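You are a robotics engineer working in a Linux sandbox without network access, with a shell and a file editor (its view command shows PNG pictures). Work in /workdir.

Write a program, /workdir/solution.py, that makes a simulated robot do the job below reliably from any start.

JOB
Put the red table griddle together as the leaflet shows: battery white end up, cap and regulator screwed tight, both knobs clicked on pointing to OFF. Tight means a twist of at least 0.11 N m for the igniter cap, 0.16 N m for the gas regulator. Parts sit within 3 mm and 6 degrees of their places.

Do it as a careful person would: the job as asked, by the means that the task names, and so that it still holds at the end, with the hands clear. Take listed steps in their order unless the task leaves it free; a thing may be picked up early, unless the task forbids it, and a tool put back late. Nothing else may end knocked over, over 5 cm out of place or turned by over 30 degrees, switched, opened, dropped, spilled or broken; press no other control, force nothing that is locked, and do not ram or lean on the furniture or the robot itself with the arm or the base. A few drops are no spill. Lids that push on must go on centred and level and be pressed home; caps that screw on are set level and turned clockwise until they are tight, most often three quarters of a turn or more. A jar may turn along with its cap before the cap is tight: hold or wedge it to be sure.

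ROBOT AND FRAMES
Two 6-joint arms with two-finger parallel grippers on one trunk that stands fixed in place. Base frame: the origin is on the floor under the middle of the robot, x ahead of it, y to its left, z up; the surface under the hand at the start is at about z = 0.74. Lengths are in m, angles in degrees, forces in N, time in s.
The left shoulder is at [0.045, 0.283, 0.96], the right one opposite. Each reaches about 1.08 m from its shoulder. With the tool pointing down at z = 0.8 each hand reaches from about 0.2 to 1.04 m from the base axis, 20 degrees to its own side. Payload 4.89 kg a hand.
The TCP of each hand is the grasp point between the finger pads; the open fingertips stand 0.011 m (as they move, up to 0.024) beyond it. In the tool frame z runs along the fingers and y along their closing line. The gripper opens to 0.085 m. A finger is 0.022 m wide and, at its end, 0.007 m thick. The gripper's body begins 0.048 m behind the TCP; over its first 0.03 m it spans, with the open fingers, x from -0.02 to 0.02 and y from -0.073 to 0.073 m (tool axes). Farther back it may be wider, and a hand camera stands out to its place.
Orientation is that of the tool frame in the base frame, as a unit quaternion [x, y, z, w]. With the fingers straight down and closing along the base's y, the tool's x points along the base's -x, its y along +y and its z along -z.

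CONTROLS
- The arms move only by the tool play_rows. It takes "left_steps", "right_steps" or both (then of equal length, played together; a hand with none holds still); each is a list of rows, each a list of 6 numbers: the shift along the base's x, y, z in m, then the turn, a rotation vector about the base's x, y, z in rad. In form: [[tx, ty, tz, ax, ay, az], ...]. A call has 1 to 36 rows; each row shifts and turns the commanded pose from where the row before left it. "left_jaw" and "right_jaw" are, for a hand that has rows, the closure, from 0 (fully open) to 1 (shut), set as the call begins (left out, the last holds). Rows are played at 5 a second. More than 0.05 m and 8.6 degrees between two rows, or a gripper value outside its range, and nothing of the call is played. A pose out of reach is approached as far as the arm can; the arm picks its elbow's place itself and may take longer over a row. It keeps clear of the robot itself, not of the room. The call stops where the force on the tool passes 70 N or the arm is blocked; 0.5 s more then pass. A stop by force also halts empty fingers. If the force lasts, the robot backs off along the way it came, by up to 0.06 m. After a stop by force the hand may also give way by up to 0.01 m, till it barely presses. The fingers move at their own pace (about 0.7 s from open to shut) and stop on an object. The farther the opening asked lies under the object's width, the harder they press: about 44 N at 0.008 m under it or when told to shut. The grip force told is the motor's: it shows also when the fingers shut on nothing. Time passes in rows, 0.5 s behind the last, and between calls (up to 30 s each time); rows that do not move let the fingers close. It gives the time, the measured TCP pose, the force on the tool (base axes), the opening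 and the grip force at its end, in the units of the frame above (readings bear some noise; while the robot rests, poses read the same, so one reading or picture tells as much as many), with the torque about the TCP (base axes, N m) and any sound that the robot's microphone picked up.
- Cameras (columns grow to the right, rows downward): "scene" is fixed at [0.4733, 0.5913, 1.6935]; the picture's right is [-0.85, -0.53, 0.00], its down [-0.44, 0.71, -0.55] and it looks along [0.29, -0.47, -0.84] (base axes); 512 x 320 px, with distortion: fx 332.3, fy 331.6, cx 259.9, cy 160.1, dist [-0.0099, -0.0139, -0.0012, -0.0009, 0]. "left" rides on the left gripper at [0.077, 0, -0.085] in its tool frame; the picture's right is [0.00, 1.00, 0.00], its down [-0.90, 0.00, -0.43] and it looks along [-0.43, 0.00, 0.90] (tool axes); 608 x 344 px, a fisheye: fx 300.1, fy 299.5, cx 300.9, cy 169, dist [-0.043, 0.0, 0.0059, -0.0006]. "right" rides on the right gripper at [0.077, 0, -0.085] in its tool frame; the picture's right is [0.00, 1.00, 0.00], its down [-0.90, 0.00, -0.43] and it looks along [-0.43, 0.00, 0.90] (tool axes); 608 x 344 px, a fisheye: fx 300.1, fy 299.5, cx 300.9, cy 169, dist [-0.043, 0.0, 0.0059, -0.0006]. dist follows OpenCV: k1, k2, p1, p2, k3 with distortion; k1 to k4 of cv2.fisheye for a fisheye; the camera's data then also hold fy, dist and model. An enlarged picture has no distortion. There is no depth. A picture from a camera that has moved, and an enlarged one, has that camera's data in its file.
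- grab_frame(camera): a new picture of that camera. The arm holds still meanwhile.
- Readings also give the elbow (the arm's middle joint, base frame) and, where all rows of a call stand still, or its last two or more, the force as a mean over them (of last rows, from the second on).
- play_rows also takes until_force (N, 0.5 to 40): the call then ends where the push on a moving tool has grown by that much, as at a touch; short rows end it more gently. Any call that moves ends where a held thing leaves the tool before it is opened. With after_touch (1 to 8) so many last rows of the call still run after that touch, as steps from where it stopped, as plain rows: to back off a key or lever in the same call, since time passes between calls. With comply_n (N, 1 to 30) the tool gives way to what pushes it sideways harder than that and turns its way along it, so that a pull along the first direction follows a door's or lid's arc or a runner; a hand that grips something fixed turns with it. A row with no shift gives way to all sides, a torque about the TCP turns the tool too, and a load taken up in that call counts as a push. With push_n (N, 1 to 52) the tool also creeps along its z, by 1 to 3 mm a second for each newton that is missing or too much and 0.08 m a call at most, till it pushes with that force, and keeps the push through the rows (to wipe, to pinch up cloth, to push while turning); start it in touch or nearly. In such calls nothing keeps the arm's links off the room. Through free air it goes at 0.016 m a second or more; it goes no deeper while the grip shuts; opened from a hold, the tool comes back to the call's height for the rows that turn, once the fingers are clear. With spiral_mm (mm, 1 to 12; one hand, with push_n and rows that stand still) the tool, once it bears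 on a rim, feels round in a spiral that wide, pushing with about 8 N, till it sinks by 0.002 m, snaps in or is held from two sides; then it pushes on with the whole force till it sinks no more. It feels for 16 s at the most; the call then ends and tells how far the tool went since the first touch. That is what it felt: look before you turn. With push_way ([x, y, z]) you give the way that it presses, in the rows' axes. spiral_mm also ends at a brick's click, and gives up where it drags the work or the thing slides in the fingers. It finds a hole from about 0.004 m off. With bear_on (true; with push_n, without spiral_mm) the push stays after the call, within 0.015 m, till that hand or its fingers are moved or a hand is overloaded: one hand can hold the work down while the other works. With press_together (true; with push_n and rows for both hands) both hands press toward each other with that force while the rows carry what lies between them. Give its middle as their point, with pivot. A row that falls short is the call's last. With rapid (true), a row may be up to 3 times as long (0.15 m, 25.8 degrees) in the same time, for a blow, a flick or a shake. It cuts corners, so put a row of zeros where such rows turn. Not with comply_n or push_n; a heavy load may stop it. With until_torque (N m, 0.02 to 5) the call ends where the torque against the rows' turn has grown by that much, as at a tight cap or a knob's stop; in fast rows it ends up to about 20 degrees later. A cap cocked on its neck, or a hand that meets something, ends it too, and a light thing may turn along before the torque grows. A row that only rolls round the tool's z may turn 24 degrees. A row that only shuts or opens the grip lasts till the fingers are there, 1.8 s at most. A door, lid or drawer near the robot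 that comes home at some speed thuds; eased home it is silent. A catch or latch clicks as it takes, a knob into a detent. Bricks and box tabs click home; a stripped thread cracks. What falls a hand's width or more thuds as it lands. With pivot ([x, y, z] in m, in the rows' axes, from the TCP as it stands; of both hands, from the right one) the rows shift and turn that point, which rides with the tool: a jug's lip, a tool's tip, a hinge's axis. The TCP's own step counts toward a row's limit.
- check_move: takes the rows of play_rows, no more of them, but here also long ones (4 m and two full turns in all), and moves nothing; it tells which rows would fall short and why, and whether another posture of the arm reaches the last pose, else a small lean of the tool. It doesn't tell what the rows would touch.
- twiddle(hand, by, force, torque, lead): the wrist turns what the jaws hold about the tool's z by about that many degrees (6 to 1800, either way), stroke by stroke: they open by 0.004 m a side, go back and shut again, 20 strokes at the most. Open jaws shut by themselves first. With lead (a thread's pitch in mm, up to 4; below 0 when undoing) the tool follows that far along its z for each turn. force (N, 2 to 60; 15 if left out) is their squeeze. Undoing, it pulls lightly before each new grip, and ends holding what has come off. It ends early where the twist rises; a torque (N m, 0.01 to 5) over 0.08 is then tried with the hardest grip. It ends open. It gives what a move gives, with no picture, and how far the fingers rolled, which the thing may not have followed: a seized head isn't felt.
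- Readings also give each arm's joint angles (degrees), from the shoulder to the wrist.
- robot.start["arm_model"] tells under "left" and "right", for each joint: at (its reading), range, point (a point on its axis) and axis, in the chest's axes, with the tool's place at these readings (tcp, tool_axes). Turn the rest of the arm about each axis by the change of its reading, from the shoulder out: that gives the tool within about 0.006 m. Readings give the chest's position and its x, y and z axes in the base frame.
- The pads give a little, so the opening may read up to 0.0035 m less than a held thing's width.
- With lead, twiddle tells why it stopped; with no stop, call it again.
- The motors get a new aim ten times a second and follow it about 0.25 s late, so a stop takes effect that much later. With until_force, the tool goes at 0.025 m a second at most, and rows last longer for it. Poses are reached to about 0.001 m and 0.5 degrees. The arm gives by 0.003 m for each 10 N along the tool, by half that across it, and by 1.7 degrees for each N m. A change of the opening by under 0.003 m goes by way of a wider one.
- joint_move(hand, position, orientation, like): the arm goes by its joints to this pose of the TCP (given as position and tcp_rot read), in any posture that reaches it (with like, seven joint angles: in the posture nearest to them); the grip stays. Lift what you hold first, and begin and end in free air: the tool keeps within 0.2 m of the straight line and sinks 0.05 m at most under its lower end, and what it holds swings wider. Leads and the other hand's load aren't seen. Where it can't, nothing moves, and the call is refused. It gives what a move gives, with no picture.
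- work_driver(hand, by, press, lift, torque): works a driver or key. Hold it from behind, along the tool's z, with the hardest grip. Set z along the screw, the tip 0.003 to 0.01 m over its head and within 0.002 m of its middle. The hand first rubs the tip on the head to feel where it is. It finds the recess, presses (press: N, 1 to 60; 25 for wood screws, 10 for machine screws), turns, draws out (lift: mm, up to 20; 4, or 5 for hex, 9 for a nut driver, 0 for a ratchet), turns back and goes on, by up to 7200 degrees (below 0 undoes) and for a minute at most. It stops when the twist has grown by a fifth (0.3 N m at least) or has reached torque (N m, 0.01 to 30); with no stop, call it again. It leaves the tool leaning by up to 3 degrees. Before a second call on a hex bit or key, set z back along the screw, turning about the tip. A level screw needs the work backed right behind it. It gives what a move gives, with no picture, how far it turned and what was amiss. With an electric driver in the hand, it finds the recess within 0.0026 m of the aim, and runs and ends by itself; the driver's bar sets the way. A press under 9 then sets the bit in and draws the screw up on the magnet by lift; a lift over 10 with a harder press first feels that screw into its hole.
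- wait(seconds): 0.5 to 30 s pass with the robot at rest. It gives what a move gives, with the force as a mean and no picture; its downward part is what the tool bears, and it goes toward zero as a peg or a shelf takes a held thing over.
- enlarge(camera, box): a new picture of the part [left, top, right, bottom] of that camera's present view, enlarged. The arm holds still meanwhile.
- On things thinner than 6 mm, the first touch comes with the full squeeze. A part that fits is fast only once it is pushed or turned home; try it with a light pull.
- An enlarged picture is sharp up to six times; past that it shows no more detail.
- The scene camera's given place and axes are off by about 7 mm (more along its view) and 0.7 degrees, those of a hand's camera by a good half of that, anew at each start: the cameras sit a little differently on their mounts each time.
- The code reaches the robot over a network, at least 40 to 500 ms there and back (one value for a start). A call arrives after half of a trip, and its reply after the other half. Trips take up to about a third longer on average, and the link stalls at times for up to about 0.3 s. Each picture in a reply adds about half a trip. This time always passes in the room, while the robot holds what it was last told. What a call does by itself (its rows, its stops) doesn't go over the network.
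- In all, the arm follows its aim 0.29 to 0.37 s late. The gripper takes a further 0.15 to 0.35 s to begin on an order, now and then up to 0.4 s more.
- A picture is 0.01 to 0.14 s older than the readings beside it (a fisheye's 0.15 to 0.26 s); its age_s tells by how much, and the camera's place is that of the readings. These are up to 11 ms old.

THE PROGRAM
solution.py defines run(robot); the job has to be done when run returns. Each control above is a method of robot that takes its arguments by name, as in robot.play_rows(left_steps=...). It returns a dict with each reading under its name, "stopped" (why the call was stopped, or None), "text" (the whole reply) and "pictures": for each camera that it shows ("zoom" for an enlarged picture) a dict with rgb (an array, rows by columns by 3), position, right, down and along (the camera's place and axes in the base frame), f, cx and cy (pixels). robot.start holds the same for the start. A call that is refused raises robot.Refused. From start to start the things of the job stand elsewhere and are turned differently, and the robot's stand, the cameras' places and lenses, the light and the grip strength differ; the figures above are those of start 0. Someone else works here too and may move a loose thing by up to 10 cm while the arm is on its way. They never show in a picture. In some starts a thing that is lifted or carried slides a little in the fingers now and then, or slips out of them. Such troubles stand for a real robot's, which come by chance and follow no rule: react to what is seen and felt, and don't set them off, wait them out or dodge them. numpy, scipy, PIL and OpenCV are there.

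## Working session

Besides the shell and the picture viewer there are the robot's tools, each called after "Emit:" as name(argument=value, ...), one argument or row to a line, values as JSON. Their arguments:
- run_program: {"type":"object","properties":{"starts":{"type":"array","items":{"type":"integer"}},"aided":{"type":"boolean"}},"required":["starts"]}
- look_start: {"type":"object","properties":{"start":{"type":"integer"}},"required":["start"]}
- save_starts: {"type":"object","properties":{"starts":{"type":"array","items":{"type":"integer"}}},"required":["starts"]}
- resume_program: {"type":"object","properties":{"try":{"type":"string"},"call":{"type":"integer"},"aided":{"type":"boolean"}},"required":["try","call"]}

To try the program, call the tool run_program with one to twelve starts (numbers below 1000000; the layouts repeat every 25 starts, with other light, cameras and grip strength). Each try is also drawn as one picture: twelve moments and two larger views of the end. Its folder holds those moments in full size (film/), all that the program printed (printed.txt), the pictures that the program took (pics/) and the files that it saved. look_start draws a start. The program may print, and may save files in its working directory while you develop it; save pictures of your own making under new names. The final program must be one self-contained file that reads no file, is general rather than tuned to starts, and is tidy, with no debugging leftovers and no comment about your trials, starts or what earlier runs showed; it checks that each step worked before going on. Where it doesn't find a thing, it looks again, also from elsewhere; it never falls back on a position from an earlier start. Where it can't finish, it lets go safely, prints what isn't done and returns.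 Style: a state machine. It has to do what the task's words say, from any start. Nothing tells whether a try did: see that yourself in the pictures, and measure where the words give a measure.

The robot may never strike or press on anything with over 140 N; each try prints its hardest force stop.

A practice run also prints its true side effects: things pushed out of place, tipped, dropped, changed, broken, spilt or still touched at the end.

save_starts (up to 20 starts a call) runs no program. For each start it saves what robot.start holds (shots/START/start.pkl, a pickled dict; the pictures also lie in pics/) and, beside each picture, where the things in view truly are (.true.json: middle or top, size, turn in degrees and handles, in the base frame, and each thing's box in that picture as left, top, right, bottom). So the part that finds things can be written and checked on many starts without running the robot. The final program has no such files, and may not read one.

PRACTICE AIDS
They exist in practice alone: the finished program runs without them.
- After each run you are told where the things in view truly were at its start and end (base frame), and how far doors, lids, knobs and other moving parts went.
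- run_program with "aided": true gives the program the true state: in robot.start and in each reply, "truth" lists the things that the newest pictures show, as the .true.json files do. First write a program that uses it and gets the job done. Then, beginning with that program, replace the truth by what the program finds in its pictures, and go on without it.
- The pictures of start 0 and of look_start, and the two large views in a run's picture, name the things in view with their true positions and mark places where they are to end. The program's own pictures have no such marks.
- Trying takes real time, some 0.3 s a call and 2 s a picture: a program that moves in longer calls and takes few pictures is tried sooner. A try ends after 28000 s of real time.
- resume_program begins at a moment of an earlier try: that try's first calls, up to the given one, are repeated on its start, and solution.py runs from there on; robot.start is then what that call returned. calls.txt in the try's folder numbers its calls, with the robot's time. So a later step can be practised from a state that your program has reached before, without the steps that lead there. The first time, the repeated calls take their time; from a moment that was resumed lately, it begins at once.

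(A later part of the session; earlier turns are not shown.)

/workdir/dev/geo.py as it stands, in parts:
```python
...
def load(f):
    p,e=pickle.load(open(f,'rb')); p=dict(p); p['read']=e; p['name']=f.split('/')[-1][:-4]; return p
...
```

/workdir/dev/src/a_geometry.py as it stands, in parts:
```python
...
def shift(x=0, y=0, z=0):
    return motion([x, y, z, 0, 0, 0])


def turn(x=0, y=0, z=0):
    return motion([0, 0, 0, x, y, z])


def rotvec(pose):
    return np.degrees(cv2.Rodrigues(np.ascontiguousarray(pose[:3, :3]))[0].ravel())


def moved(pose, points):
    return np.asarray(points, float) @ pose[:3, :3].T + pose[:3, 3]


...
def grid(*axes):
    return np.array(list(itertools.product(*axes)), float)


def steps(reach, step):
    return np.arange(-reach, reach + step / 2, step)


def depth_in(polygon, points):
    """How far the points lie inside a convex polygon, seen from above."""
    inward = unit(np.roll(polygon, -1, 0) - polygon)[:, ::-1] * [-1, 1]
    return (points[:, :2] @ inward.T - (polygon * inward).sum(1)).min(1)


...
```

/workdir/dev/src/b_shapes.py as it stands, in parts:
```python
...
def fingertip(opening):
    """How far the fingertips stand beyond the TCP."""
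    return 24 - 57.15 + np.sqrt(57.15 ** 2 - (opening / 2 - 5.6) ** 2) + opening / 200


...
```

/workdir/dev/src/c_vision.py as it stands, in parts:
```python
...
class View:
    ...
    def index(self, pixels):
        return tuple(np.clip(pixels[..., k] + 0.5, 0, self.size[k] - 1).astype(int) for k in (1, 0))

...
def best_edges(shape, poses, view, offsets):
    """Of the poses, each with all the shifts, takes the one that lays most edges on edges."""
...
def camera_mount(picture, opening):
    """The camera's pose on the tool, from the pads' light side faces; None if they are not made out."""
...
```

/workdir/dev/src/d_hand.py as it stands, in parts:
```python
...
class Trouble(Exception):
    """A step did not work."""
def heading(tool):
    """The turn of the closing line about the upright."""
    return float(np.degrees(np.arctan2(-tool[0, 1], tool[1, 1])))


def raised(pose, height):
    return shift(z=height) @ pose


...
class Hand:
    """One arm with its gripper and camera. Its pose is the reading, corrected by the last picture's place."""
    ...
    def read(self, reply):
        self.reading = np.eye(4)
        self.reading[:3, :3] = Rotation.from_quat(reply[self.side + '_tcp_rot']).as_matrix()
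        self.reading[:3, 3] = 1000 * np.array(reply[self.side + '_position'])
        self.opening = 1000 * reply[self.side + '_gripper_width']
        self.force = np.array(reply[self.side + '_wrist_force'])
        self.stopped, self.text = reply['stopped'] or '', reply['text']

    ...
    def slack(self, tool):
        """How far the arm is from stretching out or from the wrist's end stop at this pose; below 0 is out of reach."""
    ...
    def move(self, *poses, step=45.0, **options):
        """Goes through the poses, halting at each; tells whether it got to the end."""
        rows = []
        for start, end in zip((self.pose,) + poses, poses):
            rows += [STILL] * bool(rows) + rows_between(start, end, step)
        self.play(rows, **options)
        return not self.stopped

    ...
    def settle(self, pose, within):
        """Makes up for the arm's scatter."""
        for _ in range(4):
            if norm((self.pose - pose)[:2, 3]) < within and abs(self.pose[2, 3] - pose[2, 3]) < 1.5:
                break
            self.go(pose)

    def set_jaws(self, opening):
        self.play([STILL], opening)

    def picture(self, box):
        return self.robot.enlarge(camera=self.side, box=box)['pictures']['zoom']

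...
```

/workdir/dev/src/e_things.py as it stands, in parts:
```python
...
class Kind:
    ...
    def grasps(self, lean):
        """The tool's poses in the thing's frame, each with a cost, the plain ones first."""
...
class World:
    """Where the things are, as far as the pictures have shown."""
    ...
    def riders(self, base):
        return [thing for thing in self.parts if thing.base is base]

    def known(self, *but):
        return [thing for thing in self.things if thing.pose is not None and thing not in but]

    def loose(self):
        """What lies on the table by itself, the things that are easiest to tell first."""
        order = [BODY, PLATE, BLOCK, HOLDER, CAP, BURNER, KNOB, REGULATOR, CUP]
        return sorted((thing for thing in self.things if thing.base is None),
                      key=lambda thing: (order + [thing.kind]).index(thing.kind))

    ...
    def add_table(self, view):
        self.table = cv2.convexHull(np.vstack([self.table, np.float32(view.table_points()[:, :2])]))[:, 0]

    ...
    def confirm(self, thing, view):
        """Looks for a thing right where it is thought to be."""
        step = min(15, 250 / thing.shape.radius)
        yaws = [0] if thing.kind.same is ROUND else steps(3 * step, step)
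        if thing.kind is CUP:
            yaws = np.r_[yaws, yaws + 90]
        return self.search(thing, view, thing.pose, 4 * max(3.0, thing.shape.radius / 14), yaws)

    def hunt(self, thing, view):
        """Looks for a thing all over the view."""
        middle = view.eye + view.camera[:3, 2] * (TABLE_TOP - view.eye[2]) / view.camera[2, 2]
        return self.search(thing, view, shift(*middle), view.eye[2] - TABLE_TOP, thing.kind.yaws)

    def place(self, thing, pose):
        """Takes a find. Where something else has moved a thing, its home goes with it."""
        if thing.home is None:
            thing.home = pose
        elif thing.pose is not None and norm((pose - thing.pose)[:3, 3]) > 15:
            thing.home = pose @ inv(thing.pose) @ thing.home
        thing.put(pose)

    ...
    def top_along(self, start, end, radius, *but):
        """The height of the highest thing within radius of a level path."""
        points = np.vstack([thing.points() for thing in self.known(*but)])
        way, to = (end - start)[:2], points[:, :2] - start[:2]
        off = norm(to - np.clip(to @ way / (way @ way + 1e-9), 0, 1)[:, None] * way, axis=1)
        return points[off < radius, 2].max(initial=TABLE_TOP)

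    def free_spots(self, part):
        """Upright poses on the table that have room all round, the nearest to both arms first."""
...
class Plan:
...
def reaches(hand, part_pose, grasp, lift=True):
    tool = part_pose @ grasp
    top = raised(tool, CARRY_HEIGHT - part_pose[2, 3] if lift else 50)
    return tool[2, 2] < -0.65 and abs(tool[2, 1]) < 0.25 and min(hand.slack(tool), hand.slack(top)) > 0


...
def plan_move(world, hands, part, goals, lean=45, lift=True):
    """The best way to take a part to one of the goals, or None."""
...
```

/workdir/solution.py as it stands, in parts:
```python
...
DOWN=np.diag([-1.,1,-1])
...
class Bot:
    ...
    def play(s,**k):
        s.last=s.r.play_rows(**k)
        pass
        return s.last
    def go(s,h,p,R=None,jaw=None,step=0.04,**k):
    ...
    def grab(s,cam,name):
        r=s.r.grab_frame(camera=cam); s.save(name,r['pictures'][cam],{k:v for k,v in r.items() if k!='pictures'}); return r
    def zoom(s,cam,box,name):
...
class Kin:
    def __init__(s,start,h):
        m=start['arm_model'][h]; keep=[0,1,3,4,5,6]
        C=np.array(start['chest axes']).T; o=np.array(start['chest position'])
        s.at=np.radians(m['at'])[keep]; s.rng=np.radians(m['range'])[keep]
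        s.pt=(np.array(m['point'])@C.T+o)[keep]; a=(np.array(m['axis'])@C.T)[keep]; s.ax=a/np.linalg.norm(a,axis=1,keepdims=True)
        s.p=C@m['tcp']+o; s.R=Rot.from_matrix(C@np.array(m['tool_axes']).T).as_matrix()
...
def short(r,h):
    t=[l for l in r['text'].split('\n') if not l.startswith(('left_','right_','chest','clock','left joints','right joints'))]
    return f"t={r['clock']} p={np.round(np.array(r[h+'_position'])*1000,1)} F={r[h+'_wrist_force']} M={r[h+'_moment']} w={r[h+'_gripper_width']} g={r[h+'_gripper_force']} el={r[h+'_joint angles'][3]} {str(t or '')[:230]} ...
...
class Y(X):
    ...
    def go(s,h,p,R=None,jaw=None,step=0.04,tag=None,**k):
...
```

```bash
cd /workdir/dev && cat > src/f_job.py <<'E'


# ---------------------------------------------------------------- the job

SURE, LIKELY = 0.76, 0.6
# Where the hands look from, as (side, x, y, heading); the first five always, the rest while something is missing.
VIEWPOINTS = [
    ('right', 840, -240, 0), ('right', 700, -220, 0), ('left', 840, 400, 0), ('left', 700, 420, 0),
    ('left', 720, 100, 0), ('right', 820, -280, 60), ('right', 800, -120, -60), ('left', 800, 480, -60),
    ('left', 800, 280, 60), ('left', 850, 100, 0)]

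State = enum.Enum('State', 'CALIBRATE SURVEY CHOOSE APPROACH GRASP SLIDE CARRY AIM SEAT CLICK SCREW '
                           'RELEASE CHECK PUT_BACK RECOVER PARK DONE')


class Job:
    """The state machine. Each state is a method that returns the next state or raises Trouble."""

    def __init__(self, robot):
        self.robot, self.world = robot, World()
        self.hands = {side: Hand(robot, side) for side in ('left', 'right')}
        self.hand = self.hands['right']
        self.part = None        # what is to be gripped
        self.sled = None        # what is to be slid along the table by that grip, if anything
        self.goal = None        # where the part is to go, if not to its seat
        self.plan = None
        self.looks = self.tries = self.troubles = 0

    def run(self, state=State.CALIBRATE):
        while state is not State.DONE:
            try:
                state = getattr(self, state.name.lower())()
            except (Trouble, self.robot.Refused) as trouble:
                print(f'{state.name}: {trouble}')
                self.troubles += 1
                if state is State.PARK:
                    break
                state = State.PARK if self.troubles > 14 else State.RECOVER
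        left = [part.kind.name for part in self.world.parts if not part.done]
        print('Not done: ' + ', '.join(left) if left else 'The griddle is put together.')

    # ---- moving about

    def use(self, hand):
        """Clears the other hand away."""
        if hand is not self.hand:
            self.travel(self.hand.home)
            self.hand = hand

    def travel(self, target, opening=None):
        """Takes the hand, with what it holds, over all that is in the way."""
        hand, held = self.hand, self.world.riders(self.hand)
        start = hand.pose
        points = np.vstack([[moved(start, [0, 0, 26])]] + [part.points() for part in held])
        hang, radius = start[2, 3] - points[:, 2].min(), norm(points[:, :2] - start[:2, 3], axis=1).max()
        top = self.world.top_along(start[:3, 3], target[:3, 3], max(radius + 15, 45 if held else 80), *held)
        height = hang + (top + 12 if held else max(top + 15, TABLE_TOP + 80))
        path = [raised(pose, height - pose[2, 3]) for pose in (start, target) if pose[2, 3] < height - 3]
        if target[2, 3] < height - 3:
            path.append(target) if not held else None
        else:
            path.append(target)
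        hand.go(*path, step=25 if held else 45, opening=opening)
        self.feel_hold()

    def feel_hold(self):
        for part in self.world.riders(self.hand):
            if abs(self.hand.opening - part.kind.width) > min(3.5, 0.65 * part.kind.width):
                part.put(None)
                raise Trouble(f'the {part.kind.name} is not in the fingers')

    def view_from(self, side, x, y, yaw):
        self.use(self.hands[side])
        self.travel(shift(x, y, TABLE_TOP + 270) @ turn(z=yaw) @ DOWN, 85)
        view = self.hand.look(WIDE_BOX)
        self.world.add_table(view)
        return view

    # ---- finding things

    def calibrate(self):
        for hand in self.hands.values():
            hand.set_jaws(51)
            for offset in (0, 60, 120):
                mount = camera_mount(hand.picture(NEAR_BOX), hand.opening)
                if mount is not None:
                    hand.mount = mount
                    break
                hand.go(shift(offset) @ hand.home)
            else:
                print(f'The {hand.side} camera does not make out its fingers.')
                return State.PARK
        return State.SURVEY

    def survey(self):
        """Finds everything that lies on the table."""
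        world = self.world
        views = [self.view_from(*point) for point in VIEWPOINTS[:5]]
        merits = dict.fromkeys(world.loose(), 0.0)
        for thing in world.known():
            if thing in merits:
                merit, pose = max((world.confirm(thing, view) for view in views), key=lambda find: find[0])
                merits[thing] = merit if merit > LIKELY else 0.0
                world.place(thing, pose) if merit > LIKELY else thing.put(None)
        for point in [None] + VIEWPOINTS[5:]:
            views = views if point is None else [self.view_from(*point)]
            for thing in merits:
                for view in views[::-1] if thing.shape.radius > 100 else views:
                    if merits[thing] < SURE:
                        merit, pose = world.hunt(thing, view)
                        if merit > max(merits[thing], LIKELY):
                            merits[thing] = merit
                            world.place(thing, pose)
            missing = [thing.kind.name for thing in merits if thing.pose is None]
            if not missing:
                return State.CHOOSE
        raise Trouble('not found: ' + ', '.join(missing))

    def refind(self, thing, view):
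        """Measures a thing anew in a close view, where it was or nearby."""
        merit, pose = self.world.confirm(thing, view)
        if merit < LIKELY:
            merit, pose = self.world.hunt(thing, view)
            if merit < SURE:
                raise Trouble(f'the {thing.kind.name} is not where it was')
        self.world.place(thing, pose)

    def measure_body(self, view):
        body = self.world.body
        sight = self.world.sight(view, body)
        pose = best_edges(body.shape, [body.pose], sight, grid(steps(4, 0.5), steps(4, 0.5), [0]))
        pose, support = fit(body.shape, pose, sight, (3, 3, 0.3, 0.05, 0.05, 0.5), body.pose, reaches=(5, 3, 2, 2))
        body.put(pose) if support > 0.5 else self.refind(body, view)

    def measure_hold(self, view):
        """Measures how the part sits in the fingers."""
        part, tool = self.part, view.tool
        sight = self.world.sight(view, *self.world.things)
        frame = tool @ shift(z=fingertip(part.kind.width) - part.kind.depth)
        for reach, swing in ((0, 0), (14, 15)):
            pose = best_edges(part.shape, [frame @ turn(y=a) @ inv(frame) @ part.pose for a in steps(swing, 2.5)],
                              sight, grid(steps(reach / 2, 1), [0], steps(reach, 1)) @ tool[:3, :3].T)
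            pose, support = fit(part.shape, pose, sight, (1, 0.2, 2, 2, 4, 1), frame=frame)
            if support > 0.55:
                return part.put(pose, self.hand)
        raise Trouble(f'the {part.kind.name} is not made out in the fingers')

    # ---- deciding

    def pull_needed(self, sled, parts, place, hand_for):
        """How far a thing has to come along its own axis till the parts' places on it are within reach."""
        for pull in range(0, 130, 5):
            pose = sled.pose @ shift(-pull)
            if all(any(reaches(hand_for(part), pose @ place(part) @ turn(z=yaw), grasp) for yaw in part.kind.same
                       for _, grasp in part.kind.grasps(0 if part.kind.lead else min(15, part.kind.lean / 1.5)))
                   for part in parts):
                return pull and pull + 5
        return 0

    def free_slide(self, sled, way):
        """As much of the way as a thing can slide without meeting another or the table's edge."""
        free = np.zeros(3)
        for share in np.linspace(0, 1, int(norm(way) / 8) + 2)[1:]:
            pose = shift(*share * way) @ sled.pose
            if (self.world.gap(sled.shape, pose, sled, *self.world.riders(sled)) < 5
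                    or depth_in(self.world.table, moved(pose, sled.shape.hull)).min() < 0):
                break
            free = share * way
        return free

    def choose(self):
        """Takes the next part, or first slides the body or the guard block to where the arms reach it."""
        world, left, right = self.world, self.hands['left'], self.hands['right']
        todo = [part for part in world.parts if not part.done]
        if not todo:
            return State.PUT_BACK
        self.part, self.sled, self.goal, self.looks, self.tries = todo[0], None, None, 0, 0
        body, block, guards = world.body, world.block, world.riders(world.block)
        pull = self.pull_needed(body, todo, lambda part: part.seat, lambda part: left if part.kind.lean < 45 else right)
        slides = [(body, body, -pull * body.pose[:3, 0])]
        if self.part in guards:
            pull = self.pull_needed(block, guards[:1], lambda part: part.local, lambda part: left)
            back = (block.home - block.pose)[:3, 3] * [1, 1, 0]
            slides.append((block, guards[-1], back if len(guards) == 1 and norm(back) > 25 else -pull * block.pose[:3, 0]))
        for sled, handle, way in slides:
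            way = self.free_slide(sled, way)
            if norm(way) > 6:
                self.part, self.sled, self.goal = handle, sled, shift(*way) @ handle.pose
                break
        return State.APPROACH

    def make_plan(self):
        world, part, hands = self.world, self.part, self.hands.values()
        if self.sled:
            return plan_move(world, hands, part, [self.goal], lift=False)
        self.goal = None
        plan = plan_move(world, hands, part, [world.body.pose @ part.seat])
        if plan is None and part.kind.lean == 45:
            plan = plan_move(world, hands, part, world.free_spots(part))
            self.goal = plan and plan.goal
        return plan

    # ---- taking a part

    def approach(self):
        """Hovers over the part and looks at it, until the plan made from that look starts right there."""
        world, part = self.world, self.part
        self.plan = plan = self.make_plan()
        if plan is None or self.looks > 4:
            raise Trouble(f'no way to take the {part.kind.name}')
        self.use(plan.hand)
        tool = plan.start @ plan.grasp
        hover = raised(tool, max(part.points()[:, 2].max() + 35, TABLE_TOP + 80) + 26 - tool[2, 3])
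        if self.looks and norm((hover - self.hand.pose)[:3, 3]) < 30 and norm(rotvec(hover @ inv(self.hand.pose))) < 35:
            return State.GRASP
        self.travel(hover, 60)
        view = self.hand.look(WIDE_BOX)
        self.looks += 1
        self.refind(part.base or part, view)
        if part.base:
            sight = world.sight(view, part)
            part.put(fit(part.shape, part.pose, sight, (0.7, 0.7, 0.2, 0.7, 0.7, 0.5), reaches=(4, 3, 2))[0], part.base)
        return State.APPROACH

    def grasp(self):
        hand, part, plan = self.hand, self.part, self.plan
        tool = plan.start @ plan.grasp
        hand.go(raised(tool, hand.pose[2, 3] - tool[2, 3]), opening=part.kind.width + plan.spare)
        if not hand.move(tool, step=5, until_force=6):
            raise Trouble(f'the fingers met something at the {part.kind.name}')
        hand.settle(tool, 1.3)
        hand.set_jaws(0)
        off = inv(hand.pose) @ tool
        held = hand.pose @ shift(off[0, 3], 0, off[2, 3]) @ inv(plan.grasp)
        if self.sled:
            return State.SLIDE
        part.put(held, hand)
        self.feel_hold()
        return State.CARRY

    def slide(self):
        hand, sled = self.hand, self.sled
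        if not 1 < hand.opening < 6:
            raise Trouble(f'no grip on the {self.part.kind.name}')
        start = hand.pose
        hand.move(shift(*(self.plan.goal - self.plan.start)[:3, 3]) @ start, step=5, until_force=35)
        sled.put(shift(*(hand.pose - start)[:2, 3]) @ sled.pose)
        self.let_go()
        self.refind(sled, hand.look(WIDE_BOX))
        return State.CHOOSE

    # ---- putting it in its place

    def goal_tool(self):
        """The tool's pose with the part at its goal."""
        goal = self.goal if self.goal is not None else self.world.body.pose @ self.part.seat
        turned = min(self.part.kind.same,
                     key=lambda yaw: norm(rotvec(goal @ turn(z=yaw) @ inv(self.plan.goal))))
        return goal @ turn(z=turned) @ inv(self.part.local)

    def carry(self):
        self.travel(raised(self.goal_tool(), self.part.kind.entry + 15))
        return State.AIM

    def aim(self):
        view = self.hand.look(WIDE_BOX)
        self.measure_hold(view)
        if self.goal is None:
            self.measure_body(view)
        return State.SEAT

    def seat(self):
        """Lowers the part onto its seat; where it bears too high, it feels round for the way in."""
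        hand, kind = self.hand, self.part.kind
        goal, entry, rest = self.goal_tool(), kind.entry * (self.goal is None), kind.rest * (self.goal is None)
        hand.go(raised(goal, max(hand.pose[2, 3] - goal[2, 3], entry + 4)), step=25)
        if hand.move(raised(goal, entry + 3), step=5, until_force=6):
            hand.settle(raised(goal, entry + 3), 0.45)
            hand.move(raised(goal, rest - (0 if kind is BATTERY and rest else 3)), step=2, until_force=4)
        self.feel_hold()
        height = hand.pose[2, 3] - goal[2, 3]
        if rest + 2 < height < entry + 2:
            hand.play([STILL] * 4, push_n=kind.click or 8, spiral_mm=3, push_way=[0, 0, -1])
            height = hand.pose[2, 3] - goal[2, 3]
        if height < rest + 2:
            return State.CLICK if kind.click and self.goal is None else State.RELEASE
        self.tries += 1
        hand.go(raised(hand.pose, entry + 15 - min(height, entry)), step=10)
        self.feel_hold()
        if self.tries > 3:
            raise Trouble(f'the {kind.name} does not go onto its seat')
        return State.AIM

    def click(self):
        self.hand.play([STILL] * 10, push_n=self.part.kind.click, push_way=[0, 0, -1])
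        return State.RELEASE

    def let_go(self):
        """Opens the fingers a little and rises to where the camera sees the part."""
        hand = self.hand
        hand.set_jaws(self.part.kind.width + 9)
        clear = self.part.points()[:, 2].max() + 30 - hand.pose[2, 3]
        hand.go(raised(hand.pose, max(clear, 10)), step=12)
        hand.go(raised(hand.pose, 28), opening=60)

    def release(self):
        part, body = self.part, self.world.body
        if self.goal is not None:
            part.put(self.goal)
            self.let_go()
            return State.CHOOSE
        part.put(body.pose @ part.seat, body)
        if part.kind.lead:
            return State.SCREW
        self.let_go()
        return State.CHECK

    def screw(self):
        hand, part, kind = self.hand, self.part, self.part.kind
        hand.set_jaws(kind.width + 10)
        upright = raised(part.pose, kind.rest) @ turn(z=heading(hand.pose) - heading(part.pose)) @ kind.grasps(0)[0][1]
        hand.go(upright, step=10)
        hand.settle(upright, 0.7)
        for _ in range(3):
            hand.read(self.robot.twiddle(hand=hand.side, by=1080, torque=kind.twist, lead=kind.lead))
            if 'torque asked for' in hand.text:
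                self.let_go()
                return State.CHECK
        raise Trouble(f'the {kind.name} does not come tight')

    def check(self):
        """Looks whether the part sits in its place."""
        part, view = self.part, self.hand.look(WIDE_BOX)
        self.measure_body(view)
        pose, support = fit(part.shape, part.pose, self.world.sight(view, part), (0.5, 0.5, 3, 2, 2, 2))
        part.done = True
        return State.CHOOSE

    # ---- ending

    def put_back(self):
        """Pushes the body back to where it stood, with two fingers on its front."""
        body = self.world.body
        if norm((body.home - body.pose)[:2, 3]) < 35:
            return State.PARK
        self.use(self.hands['left'])
        front = shift(-190, 0, 24 + fingertip(85)) @ DOWN
        self.travel(raised(body.pose @ front, 100), 85)
        self.measure_body(self.hand.look(WIDE_BOX))
        push = norm(self.free_slide(body, (body.home - body.pose)[:3, 3] * [1, 1, 0]))
        tool = body.pose @ front
        if not self.hand.move(tool, step=5, until_force=6):
            raise Trouble('the fingers met something in front of the body')
        self.hand.move(body.pose @ shift(push) @ front, step=5, until_force=40)
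        body.put(shift(*(self.hand.pose - tool)[:2, 3]) @ body.pose @ shift(-9.6))
        self.hand.go(body.pose @ front, raised(body.pose @ front, 100))
        self.refind(body, self.hand.look(WIDE_BOX))
        return State.PARK

    def set_down(self):
        """Puts down what the hand holds, on a free spot if it reaches one."""
        hand = self.hand
        for part in self.world.riders(hand):
            tools = [spot @ inv(part.local) for spot in self.world.free_spots(part)]
            tools = [tool for tool in tools if hand.slack(raised(tool, 100)) > 0]
            if tools:
                self.travel(raised(tools[0], 20))
            hand.move(raised(hand.pose, TABLE_TOP - 5 - part.points()[:, 2].min()), step=3, until_force=5)
            part.put(part.pose)
            self.let_go()

    def recover(self):
        self.set_down()
        self.hand.go(raised(self.hand.pose, max(0, TABLE_TOP + 130 - self.hand.pose[2, 3])),
                     opening=self.hand.opening + 9, step=15)
        return State.SURVEY

    def park(self):
        self.set_down()
        self.travel(self.hand.home)
        return State.DONE


def run(robot):
    Job(robot).run()
E
cat > wrap.py <<'E'


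# ======================= development wrapper (not part of the final program)
import pickle, base64, time, sys
np.set_printoptions(suppress=True, linewidth=200)
def _v(T): return None if T is None else np.round(np.r_[T[:3,3],rotvec(T)],1)
class _Proxy:
    def __init__(s, r, n): s._r=r; s.n=n; s.start=r.start; s.Refused=r.Refused; s.truth=None; s.pic=None; s.clock=0
    def __getattr__(s, name):
        f=getattr(s._r,name)
        def call(**k):
            s.n+=1; r=f(**k); s.truth=r.get('truth') or s.truth; s.clock=r.get('clock',s.clock)
            if name in('enlarge','grab_frame'):
                s.pic=list(r['pictures'].values())[0]; return r
            h=k.get('hand') or ('left' if 'left_steps' in k else 'right')
            t=[l[:150] for l in r['text'].split('\n') if not l.startswith(('left_','right_','chest','clock','left joints','right joints'))]
            o={a:(round(b,2) if isinstance(b,float) else b) for a,b in k.items() if not a.endswith('_steps') and a!='hand'}
            _log(f"   #{s.n} t={r['clock']:.0f} {h[0]} {name[:4]} n={len(k.get(h+'_steps',[]))} {o or ''} p={np.round(np.array(r[h+'_position'])*1000,1)} F={r[h+'_wrist_force']} w={r[h+'_gripper_width']*1000:.1f} g={r[h+'_gripper_force']} {t or ''}")
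            return r
        return call
_LOG=open('log.txt','w')
def _log(*a): print(*a,file=_LOG,flush=True)
def _dump(job):
    W=job.world; H=job.hands
    ref=lambda b: None if b is None else b.side if isinstance(b,Hand) else W.things.index(b)
    return dict(things=[dict({k:v for k,v in vars(t).items() if k not in('kind','shape','seat')},base=ref(t.base)) for t in W.things],table=W.table,
        hands={h:{k:v for k,v in vars(x).items() if k!='robot'} for h,x in H.items()},hand=job.hand.side,part=ref(job.part),sled=ref(job.sled),
        plan=job.plan and dict(vars(job.plan),hand=job.plan.hand.side),rest={k:v for k,v in vars(job).items() if k not in('robot','world','hands','hand','part','sled','plan') and not callable(v)})
def _load(d,robot):
    robot.start=dict(robot.start,**_START0) if robot else None
    job=Job(robot); W=job.world; H=job.hands
    ref=lambda b: None if b is None else H[b] if isinstance(b,str) else W.things[b]
    for t,x in zip(W.things,d['things']): vars(t).update(x,base=ref(x['base']))
    W.table=d['table']
    for h,x in d['hands'].items(): vars(H[h]).update(x)
    job.hand=H[d['hand']]; job.part=ref(d['part']); job.sled=ref(d['sled']); vars(job).update(d['rest'])
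    job.plan=d['plan'] and Plan(**dict(d['plan'],hand=H[d['plan']['hand']]))
    return job
def _pack(x):
    if isinstance(x,np.ndarray): return ('ND',x.tolist(),str(x.dtype))
    if isinstance(x,np.generic): return x.item()
    if isinstance(x,dict): return {k:_pack(v) for k,v in x.items()}
    if isinstance(x,list): return [_pack(v) for v in x]
    return x
def _unpack(x):
    if isinstance(x,tuple) and x and x[0]=='ND': return np.array(x[1],x[2])
    if isinstance(x,dict): return {k:_unpack(v) for k,v in x.items()}
    if isinstance(x,list): return [_unpack(v) for v in x]
    return x
_START0={}
def run(robot):
    global fit,search
    R=_unpack(RESUME); px=_Proxy(robot,R['call'] if R else 0)
    if R: _START0.update(R['start'])
    start0=R['start'] if R else {k:robot.start[k] for k in('arm_model','chest axes','chest position')}
    job=_load(R['job'],px) if R else Job(px); states=[]; looks=[]; W=job.world; cur=['']
    name=lambda sh:next((t.kind.name for t in W.things if t.shape is sh),'group')
    fit0,search0,look0=fit,search,Hand.look; depth=[0]
    def fit(shape,pose,view,spread,prior=None,*a,**k):
        T,s=fit0(shape,pose,view,spread,prior,*a,**k)
        if not depth[0]:
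            P=pose if prior is None else prior; _log(f"      fit {name(shape)} sup={s:.2f} d={_v(inv(P)@T)} at {_v(T)}")
            if looks: looks[-1]['fits'].append((name(shape),T,s))
        return T,s
    def search(shape,pose,view,reach,yaws,*a,**k):
        depth[0]=1; t0=time.process_time(); m,T=search0(shape,pose,view,reach,yaws,*a,**k); depth[0]=0
        if m>.3 or reach<100: _log(f"      search {name(shape)} reach={reach:.0f} merit={m:.2f} at {_v(T)} {'' if reach>100 else _v(inv(pose)@T)} {time.process_time()-t0:.1f}s")
        return m,T
    def look(hand,box=None):
        v=look0(hand,box); pic=dict(px.pic); pic['rgb']=cv2.imencode('.png',pic['rgb'])[1]
        looks.append(dict(n=px.n,state=cur[0],pic=pic,hand=hand.side,job=_dump(job),truth=px.truth,fits=[])); _log(f"   #{px.n} look {hand.side[0]}"); return v
    Hand.look=look
    def traced(st,f):
        def g():
            if st.name in STOP(job,px): print('STOP at',st.name,px.n); return State.DONE
            cur[0]=st.name; states.append(dict(call=px.n,state=st.name,job=_dump(job),start=start0))
            _log(f"{st.name} #{px.n} {job.part and job.part.kind.name} {'slide '+job.sled.kind.name if job.sled else 'stage' if job.goal is not None else ''}")
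            k=len(looks)
            try: return f()
            except Trouble as e: _log('!!! TROUBLE',e); raise
            finally:
                for l in looks[k:]: l['after']=_dump(job); pickle.dump(l,open(f"look{l['n']:03d}.pkl",'wb')); l['pic']=None
                pickle.dump(_pack(states),open('states.pkl','wb'))
        return g
    for st in State:
        if st is not State.DONE: setattr(job,st.name.lower(),traced(st,getattr(job,st.name.lower())))
    job.run(State[R['state']] if R else State.CALIBRATE)
    print('clock',px.clock,'calls',px.n,'cpu',round(time.process_time()))
E
cat > build.py <<'E'
"""build.py final | build.py dev [stop-expression] [run-folder call [state]]"""
import glob,sys,pickle
s=''.join(open(f).read() for f in sorted(glob.glob('/workdir/dev/src/[a-h]_*.py')))
if sys.argv[1]=='dev':
    stop=sys.argv[2] if len(sys.argv)>2 and sys.argv[2] else '()'; R=None
    if len(sys.argv)>4:
        L=[x for x in pickle.load(open(f'/workdir/runs/{sys.argv[3]}/states.pkl','rb')) if x['call']==int(sys.argv[4]) and (len(sys.argv)<6 or x['state']==sys.argv[5])]
        R=L[0]; print('resume',R['state'],R['call'])
    s+=open('/workdir/dev/wrap.py').read()+f'\nRESUME={R!r}\ndef STOP(job,px): return {stop}\n'
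open('/workdir/solution.py','w').write(s); compile(s,'solution.py','exec'); print(len(s.split('\n')),'lines')
E
python - <<'E'
s=open('src/f_job.py').read()
s=s.replace('''        if target[2, 3] < height - 3:
            path.append(target) if not held else None
        else:
            path.append(target)
''','''        if not held or target[2, 3] >= height - 3:
            path.append(target)
''')
open('src/f_job.py','w').write(s)
E
python build.py dev "('GRASP',)"
```

```text
1381 lines
```

Emit:
run_program(
  starts=[0],
  aided=true,
)

```text
start 0: the program crashed; ended at 6 s after 4 calls; force stops 0; side effects: none; picture: runs/013_start0/film.png
truly, at the start (base frame, m): table griddle body middle [0.84, 0.076, 0.781], turned -87.0 degrees; burner tube middle [0.78, -0.115, 0.749], turned -90.0 degrees; burner tube middle [0.774, -0.185, 0.749], turned -92.0 degrees; igniter battery middle [0.899, -0.192, 0.771], turned -94.0 degrees; short wind guard middle [0.886, 0.366, 0.772], turned -93.0 degrees; short wind guard middle [0.926, 0.364, 0.772], turned -93.0 degrees; long wind guard middle [0.966, 0.361, 0.772], turned -93.0 degrees; drip cup middle [1.0, -0.214, 0.76], turned -90.0 degrees; small cooking plate middle [0.736, 0.441, 0.759], turned -93.0 degrees; control knob middle [0.787, -0.248, 0.75], turned -86.0 degrees; control knob middle [0.731, -0.345, 0.75], turned -88.0 degrees; igniter cap middle [0.94, -0.247, 0.75], turned -98.0 degrees; gas regulator middle [0.937, -0.323, 0.765], turned -85.0 degrees; battery holder middle [0.899, -0.192, 0.75], turned -94.0 degrees; orange napkin middle [0.725, -0.641, 0.746]
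truly, at the end (base frame, m): table griddle body middle [0.84, 0.076, 0.781], turned -87.0 degrees; burner tube middle [0.78, -0.115, 0.749], turned -90.0 degrees; burner tube middle [0.774, -0.185, 0.749], turned -92.0 degrees; igniter battery middle [0.899, -0.192, 0.771], turned -94.0 degrees; short wind guard middle [0.886, 0.366, 0.772], turned -93.0 degrees; short wind guard middle [0.926, 0.364, 0.772], turned -93.0 degrees; long wind guard middle [0.966, 0.361, 0.772], turned -93.0 degrees; drip cup middle [1.0, -0.214, 0.76], turned -90.0 degrees; small cooking plate middle [0.736, 0.441, 0.759], turned -93.0 degrees; control knob middle [0.787, -0.248, 0.75], turned -86.0 degrees; control knob middle [0.731, -0.345, 0.75], turned -88.0 degrees; igniter cap middle [0.94, -0.247, 0.75], turned -98.0 degrees; gas regulator middle [0.937, -0.323, 0.765], turned -85.0 degrees; battery holder middle [0.899, -0.192, 0.75], turned -94.0 degrees; orange napkin middle [0.725, -0.641, 0.746]
Traceback (most recent call last):
  File "solution.py", line 1376, in run
    job.run(State[R['state']] if R else State.CALIBRATE)
    ~~~~~~~^^^^^^^^^^^^^^^^^^^^^^^^^^^^^^^^^^^^^^^^^^^^^
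  File "solution.py", line 938, in run
    state = getattr(self, state.name.lower())()
  File "solution.py", line 1368, in g
    try: return f()
                ~^^
  File "solution.py", line 1002, in survey
    views = [self.view_from(*point) for point in VIEWPOINTS[:5]]
             ~~~~~~~~~~~~~~^^^^^^^^
  File "solution.py", line 978, in view_from
    self.travel(shift(x, y, TABLE_TOP + 270) @ turn(z=yaw) @ DOWN, 85)
    ~~~~~~~~~~~^^^^^^^^^^^^^^^^^^^^^^^^^^^^^^^^^^^^^^^^^^^^^^^^^^^^^^^
  File "solution.py", line 962, in travel
    top = self.world.top_along(start[:3, 3], target[:3, 3], max(radius + 15, 45 if held else 80), *held)
  File "solution.py", line 843, in top_along
    points = np.vstack([thing.points() for thing in self.known(*but)])
ValueError: need at least one array to concatenate
```

```bash
cd /workdir; wc -l dev/src/*.py dev/*.py
```

```text
   195 dev/src/a_geometry.py
   110 dev/src/b_shapes.py
   274 dev/src/c_vision.py
   111 dev/src/d_hand.py
   216 dev/src/e_things.py
   383 dev/src/f_job.py
    82 dev/ba.py
    24 dev/ba2.py
    11 dev/ba3.py
    88 dev/base.py
    10 dev/build.py
    30 dev/chk.py
    22 dev/col.py
     5 dev/d12.py
    46 dev/exp.py
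    12 dev/fit2.py
    39 dev/fitbody.py
    57 dev/fitparts.py
    99 dev/geo.py
    26 dev/lib.py
    13 dev/mont.py
     6 dev/mr.py
    26 dev/mv.py
    17 dev/t1.py
     9 dev/t2.py
    12 dev/t3.py
    23 dev/t4.py
     9 dev/t5.py
    21 dev/t6.py
    20 dev/t7.py
    35 dev/tri.py
    88 dev/wrap.py
  2119 total
```

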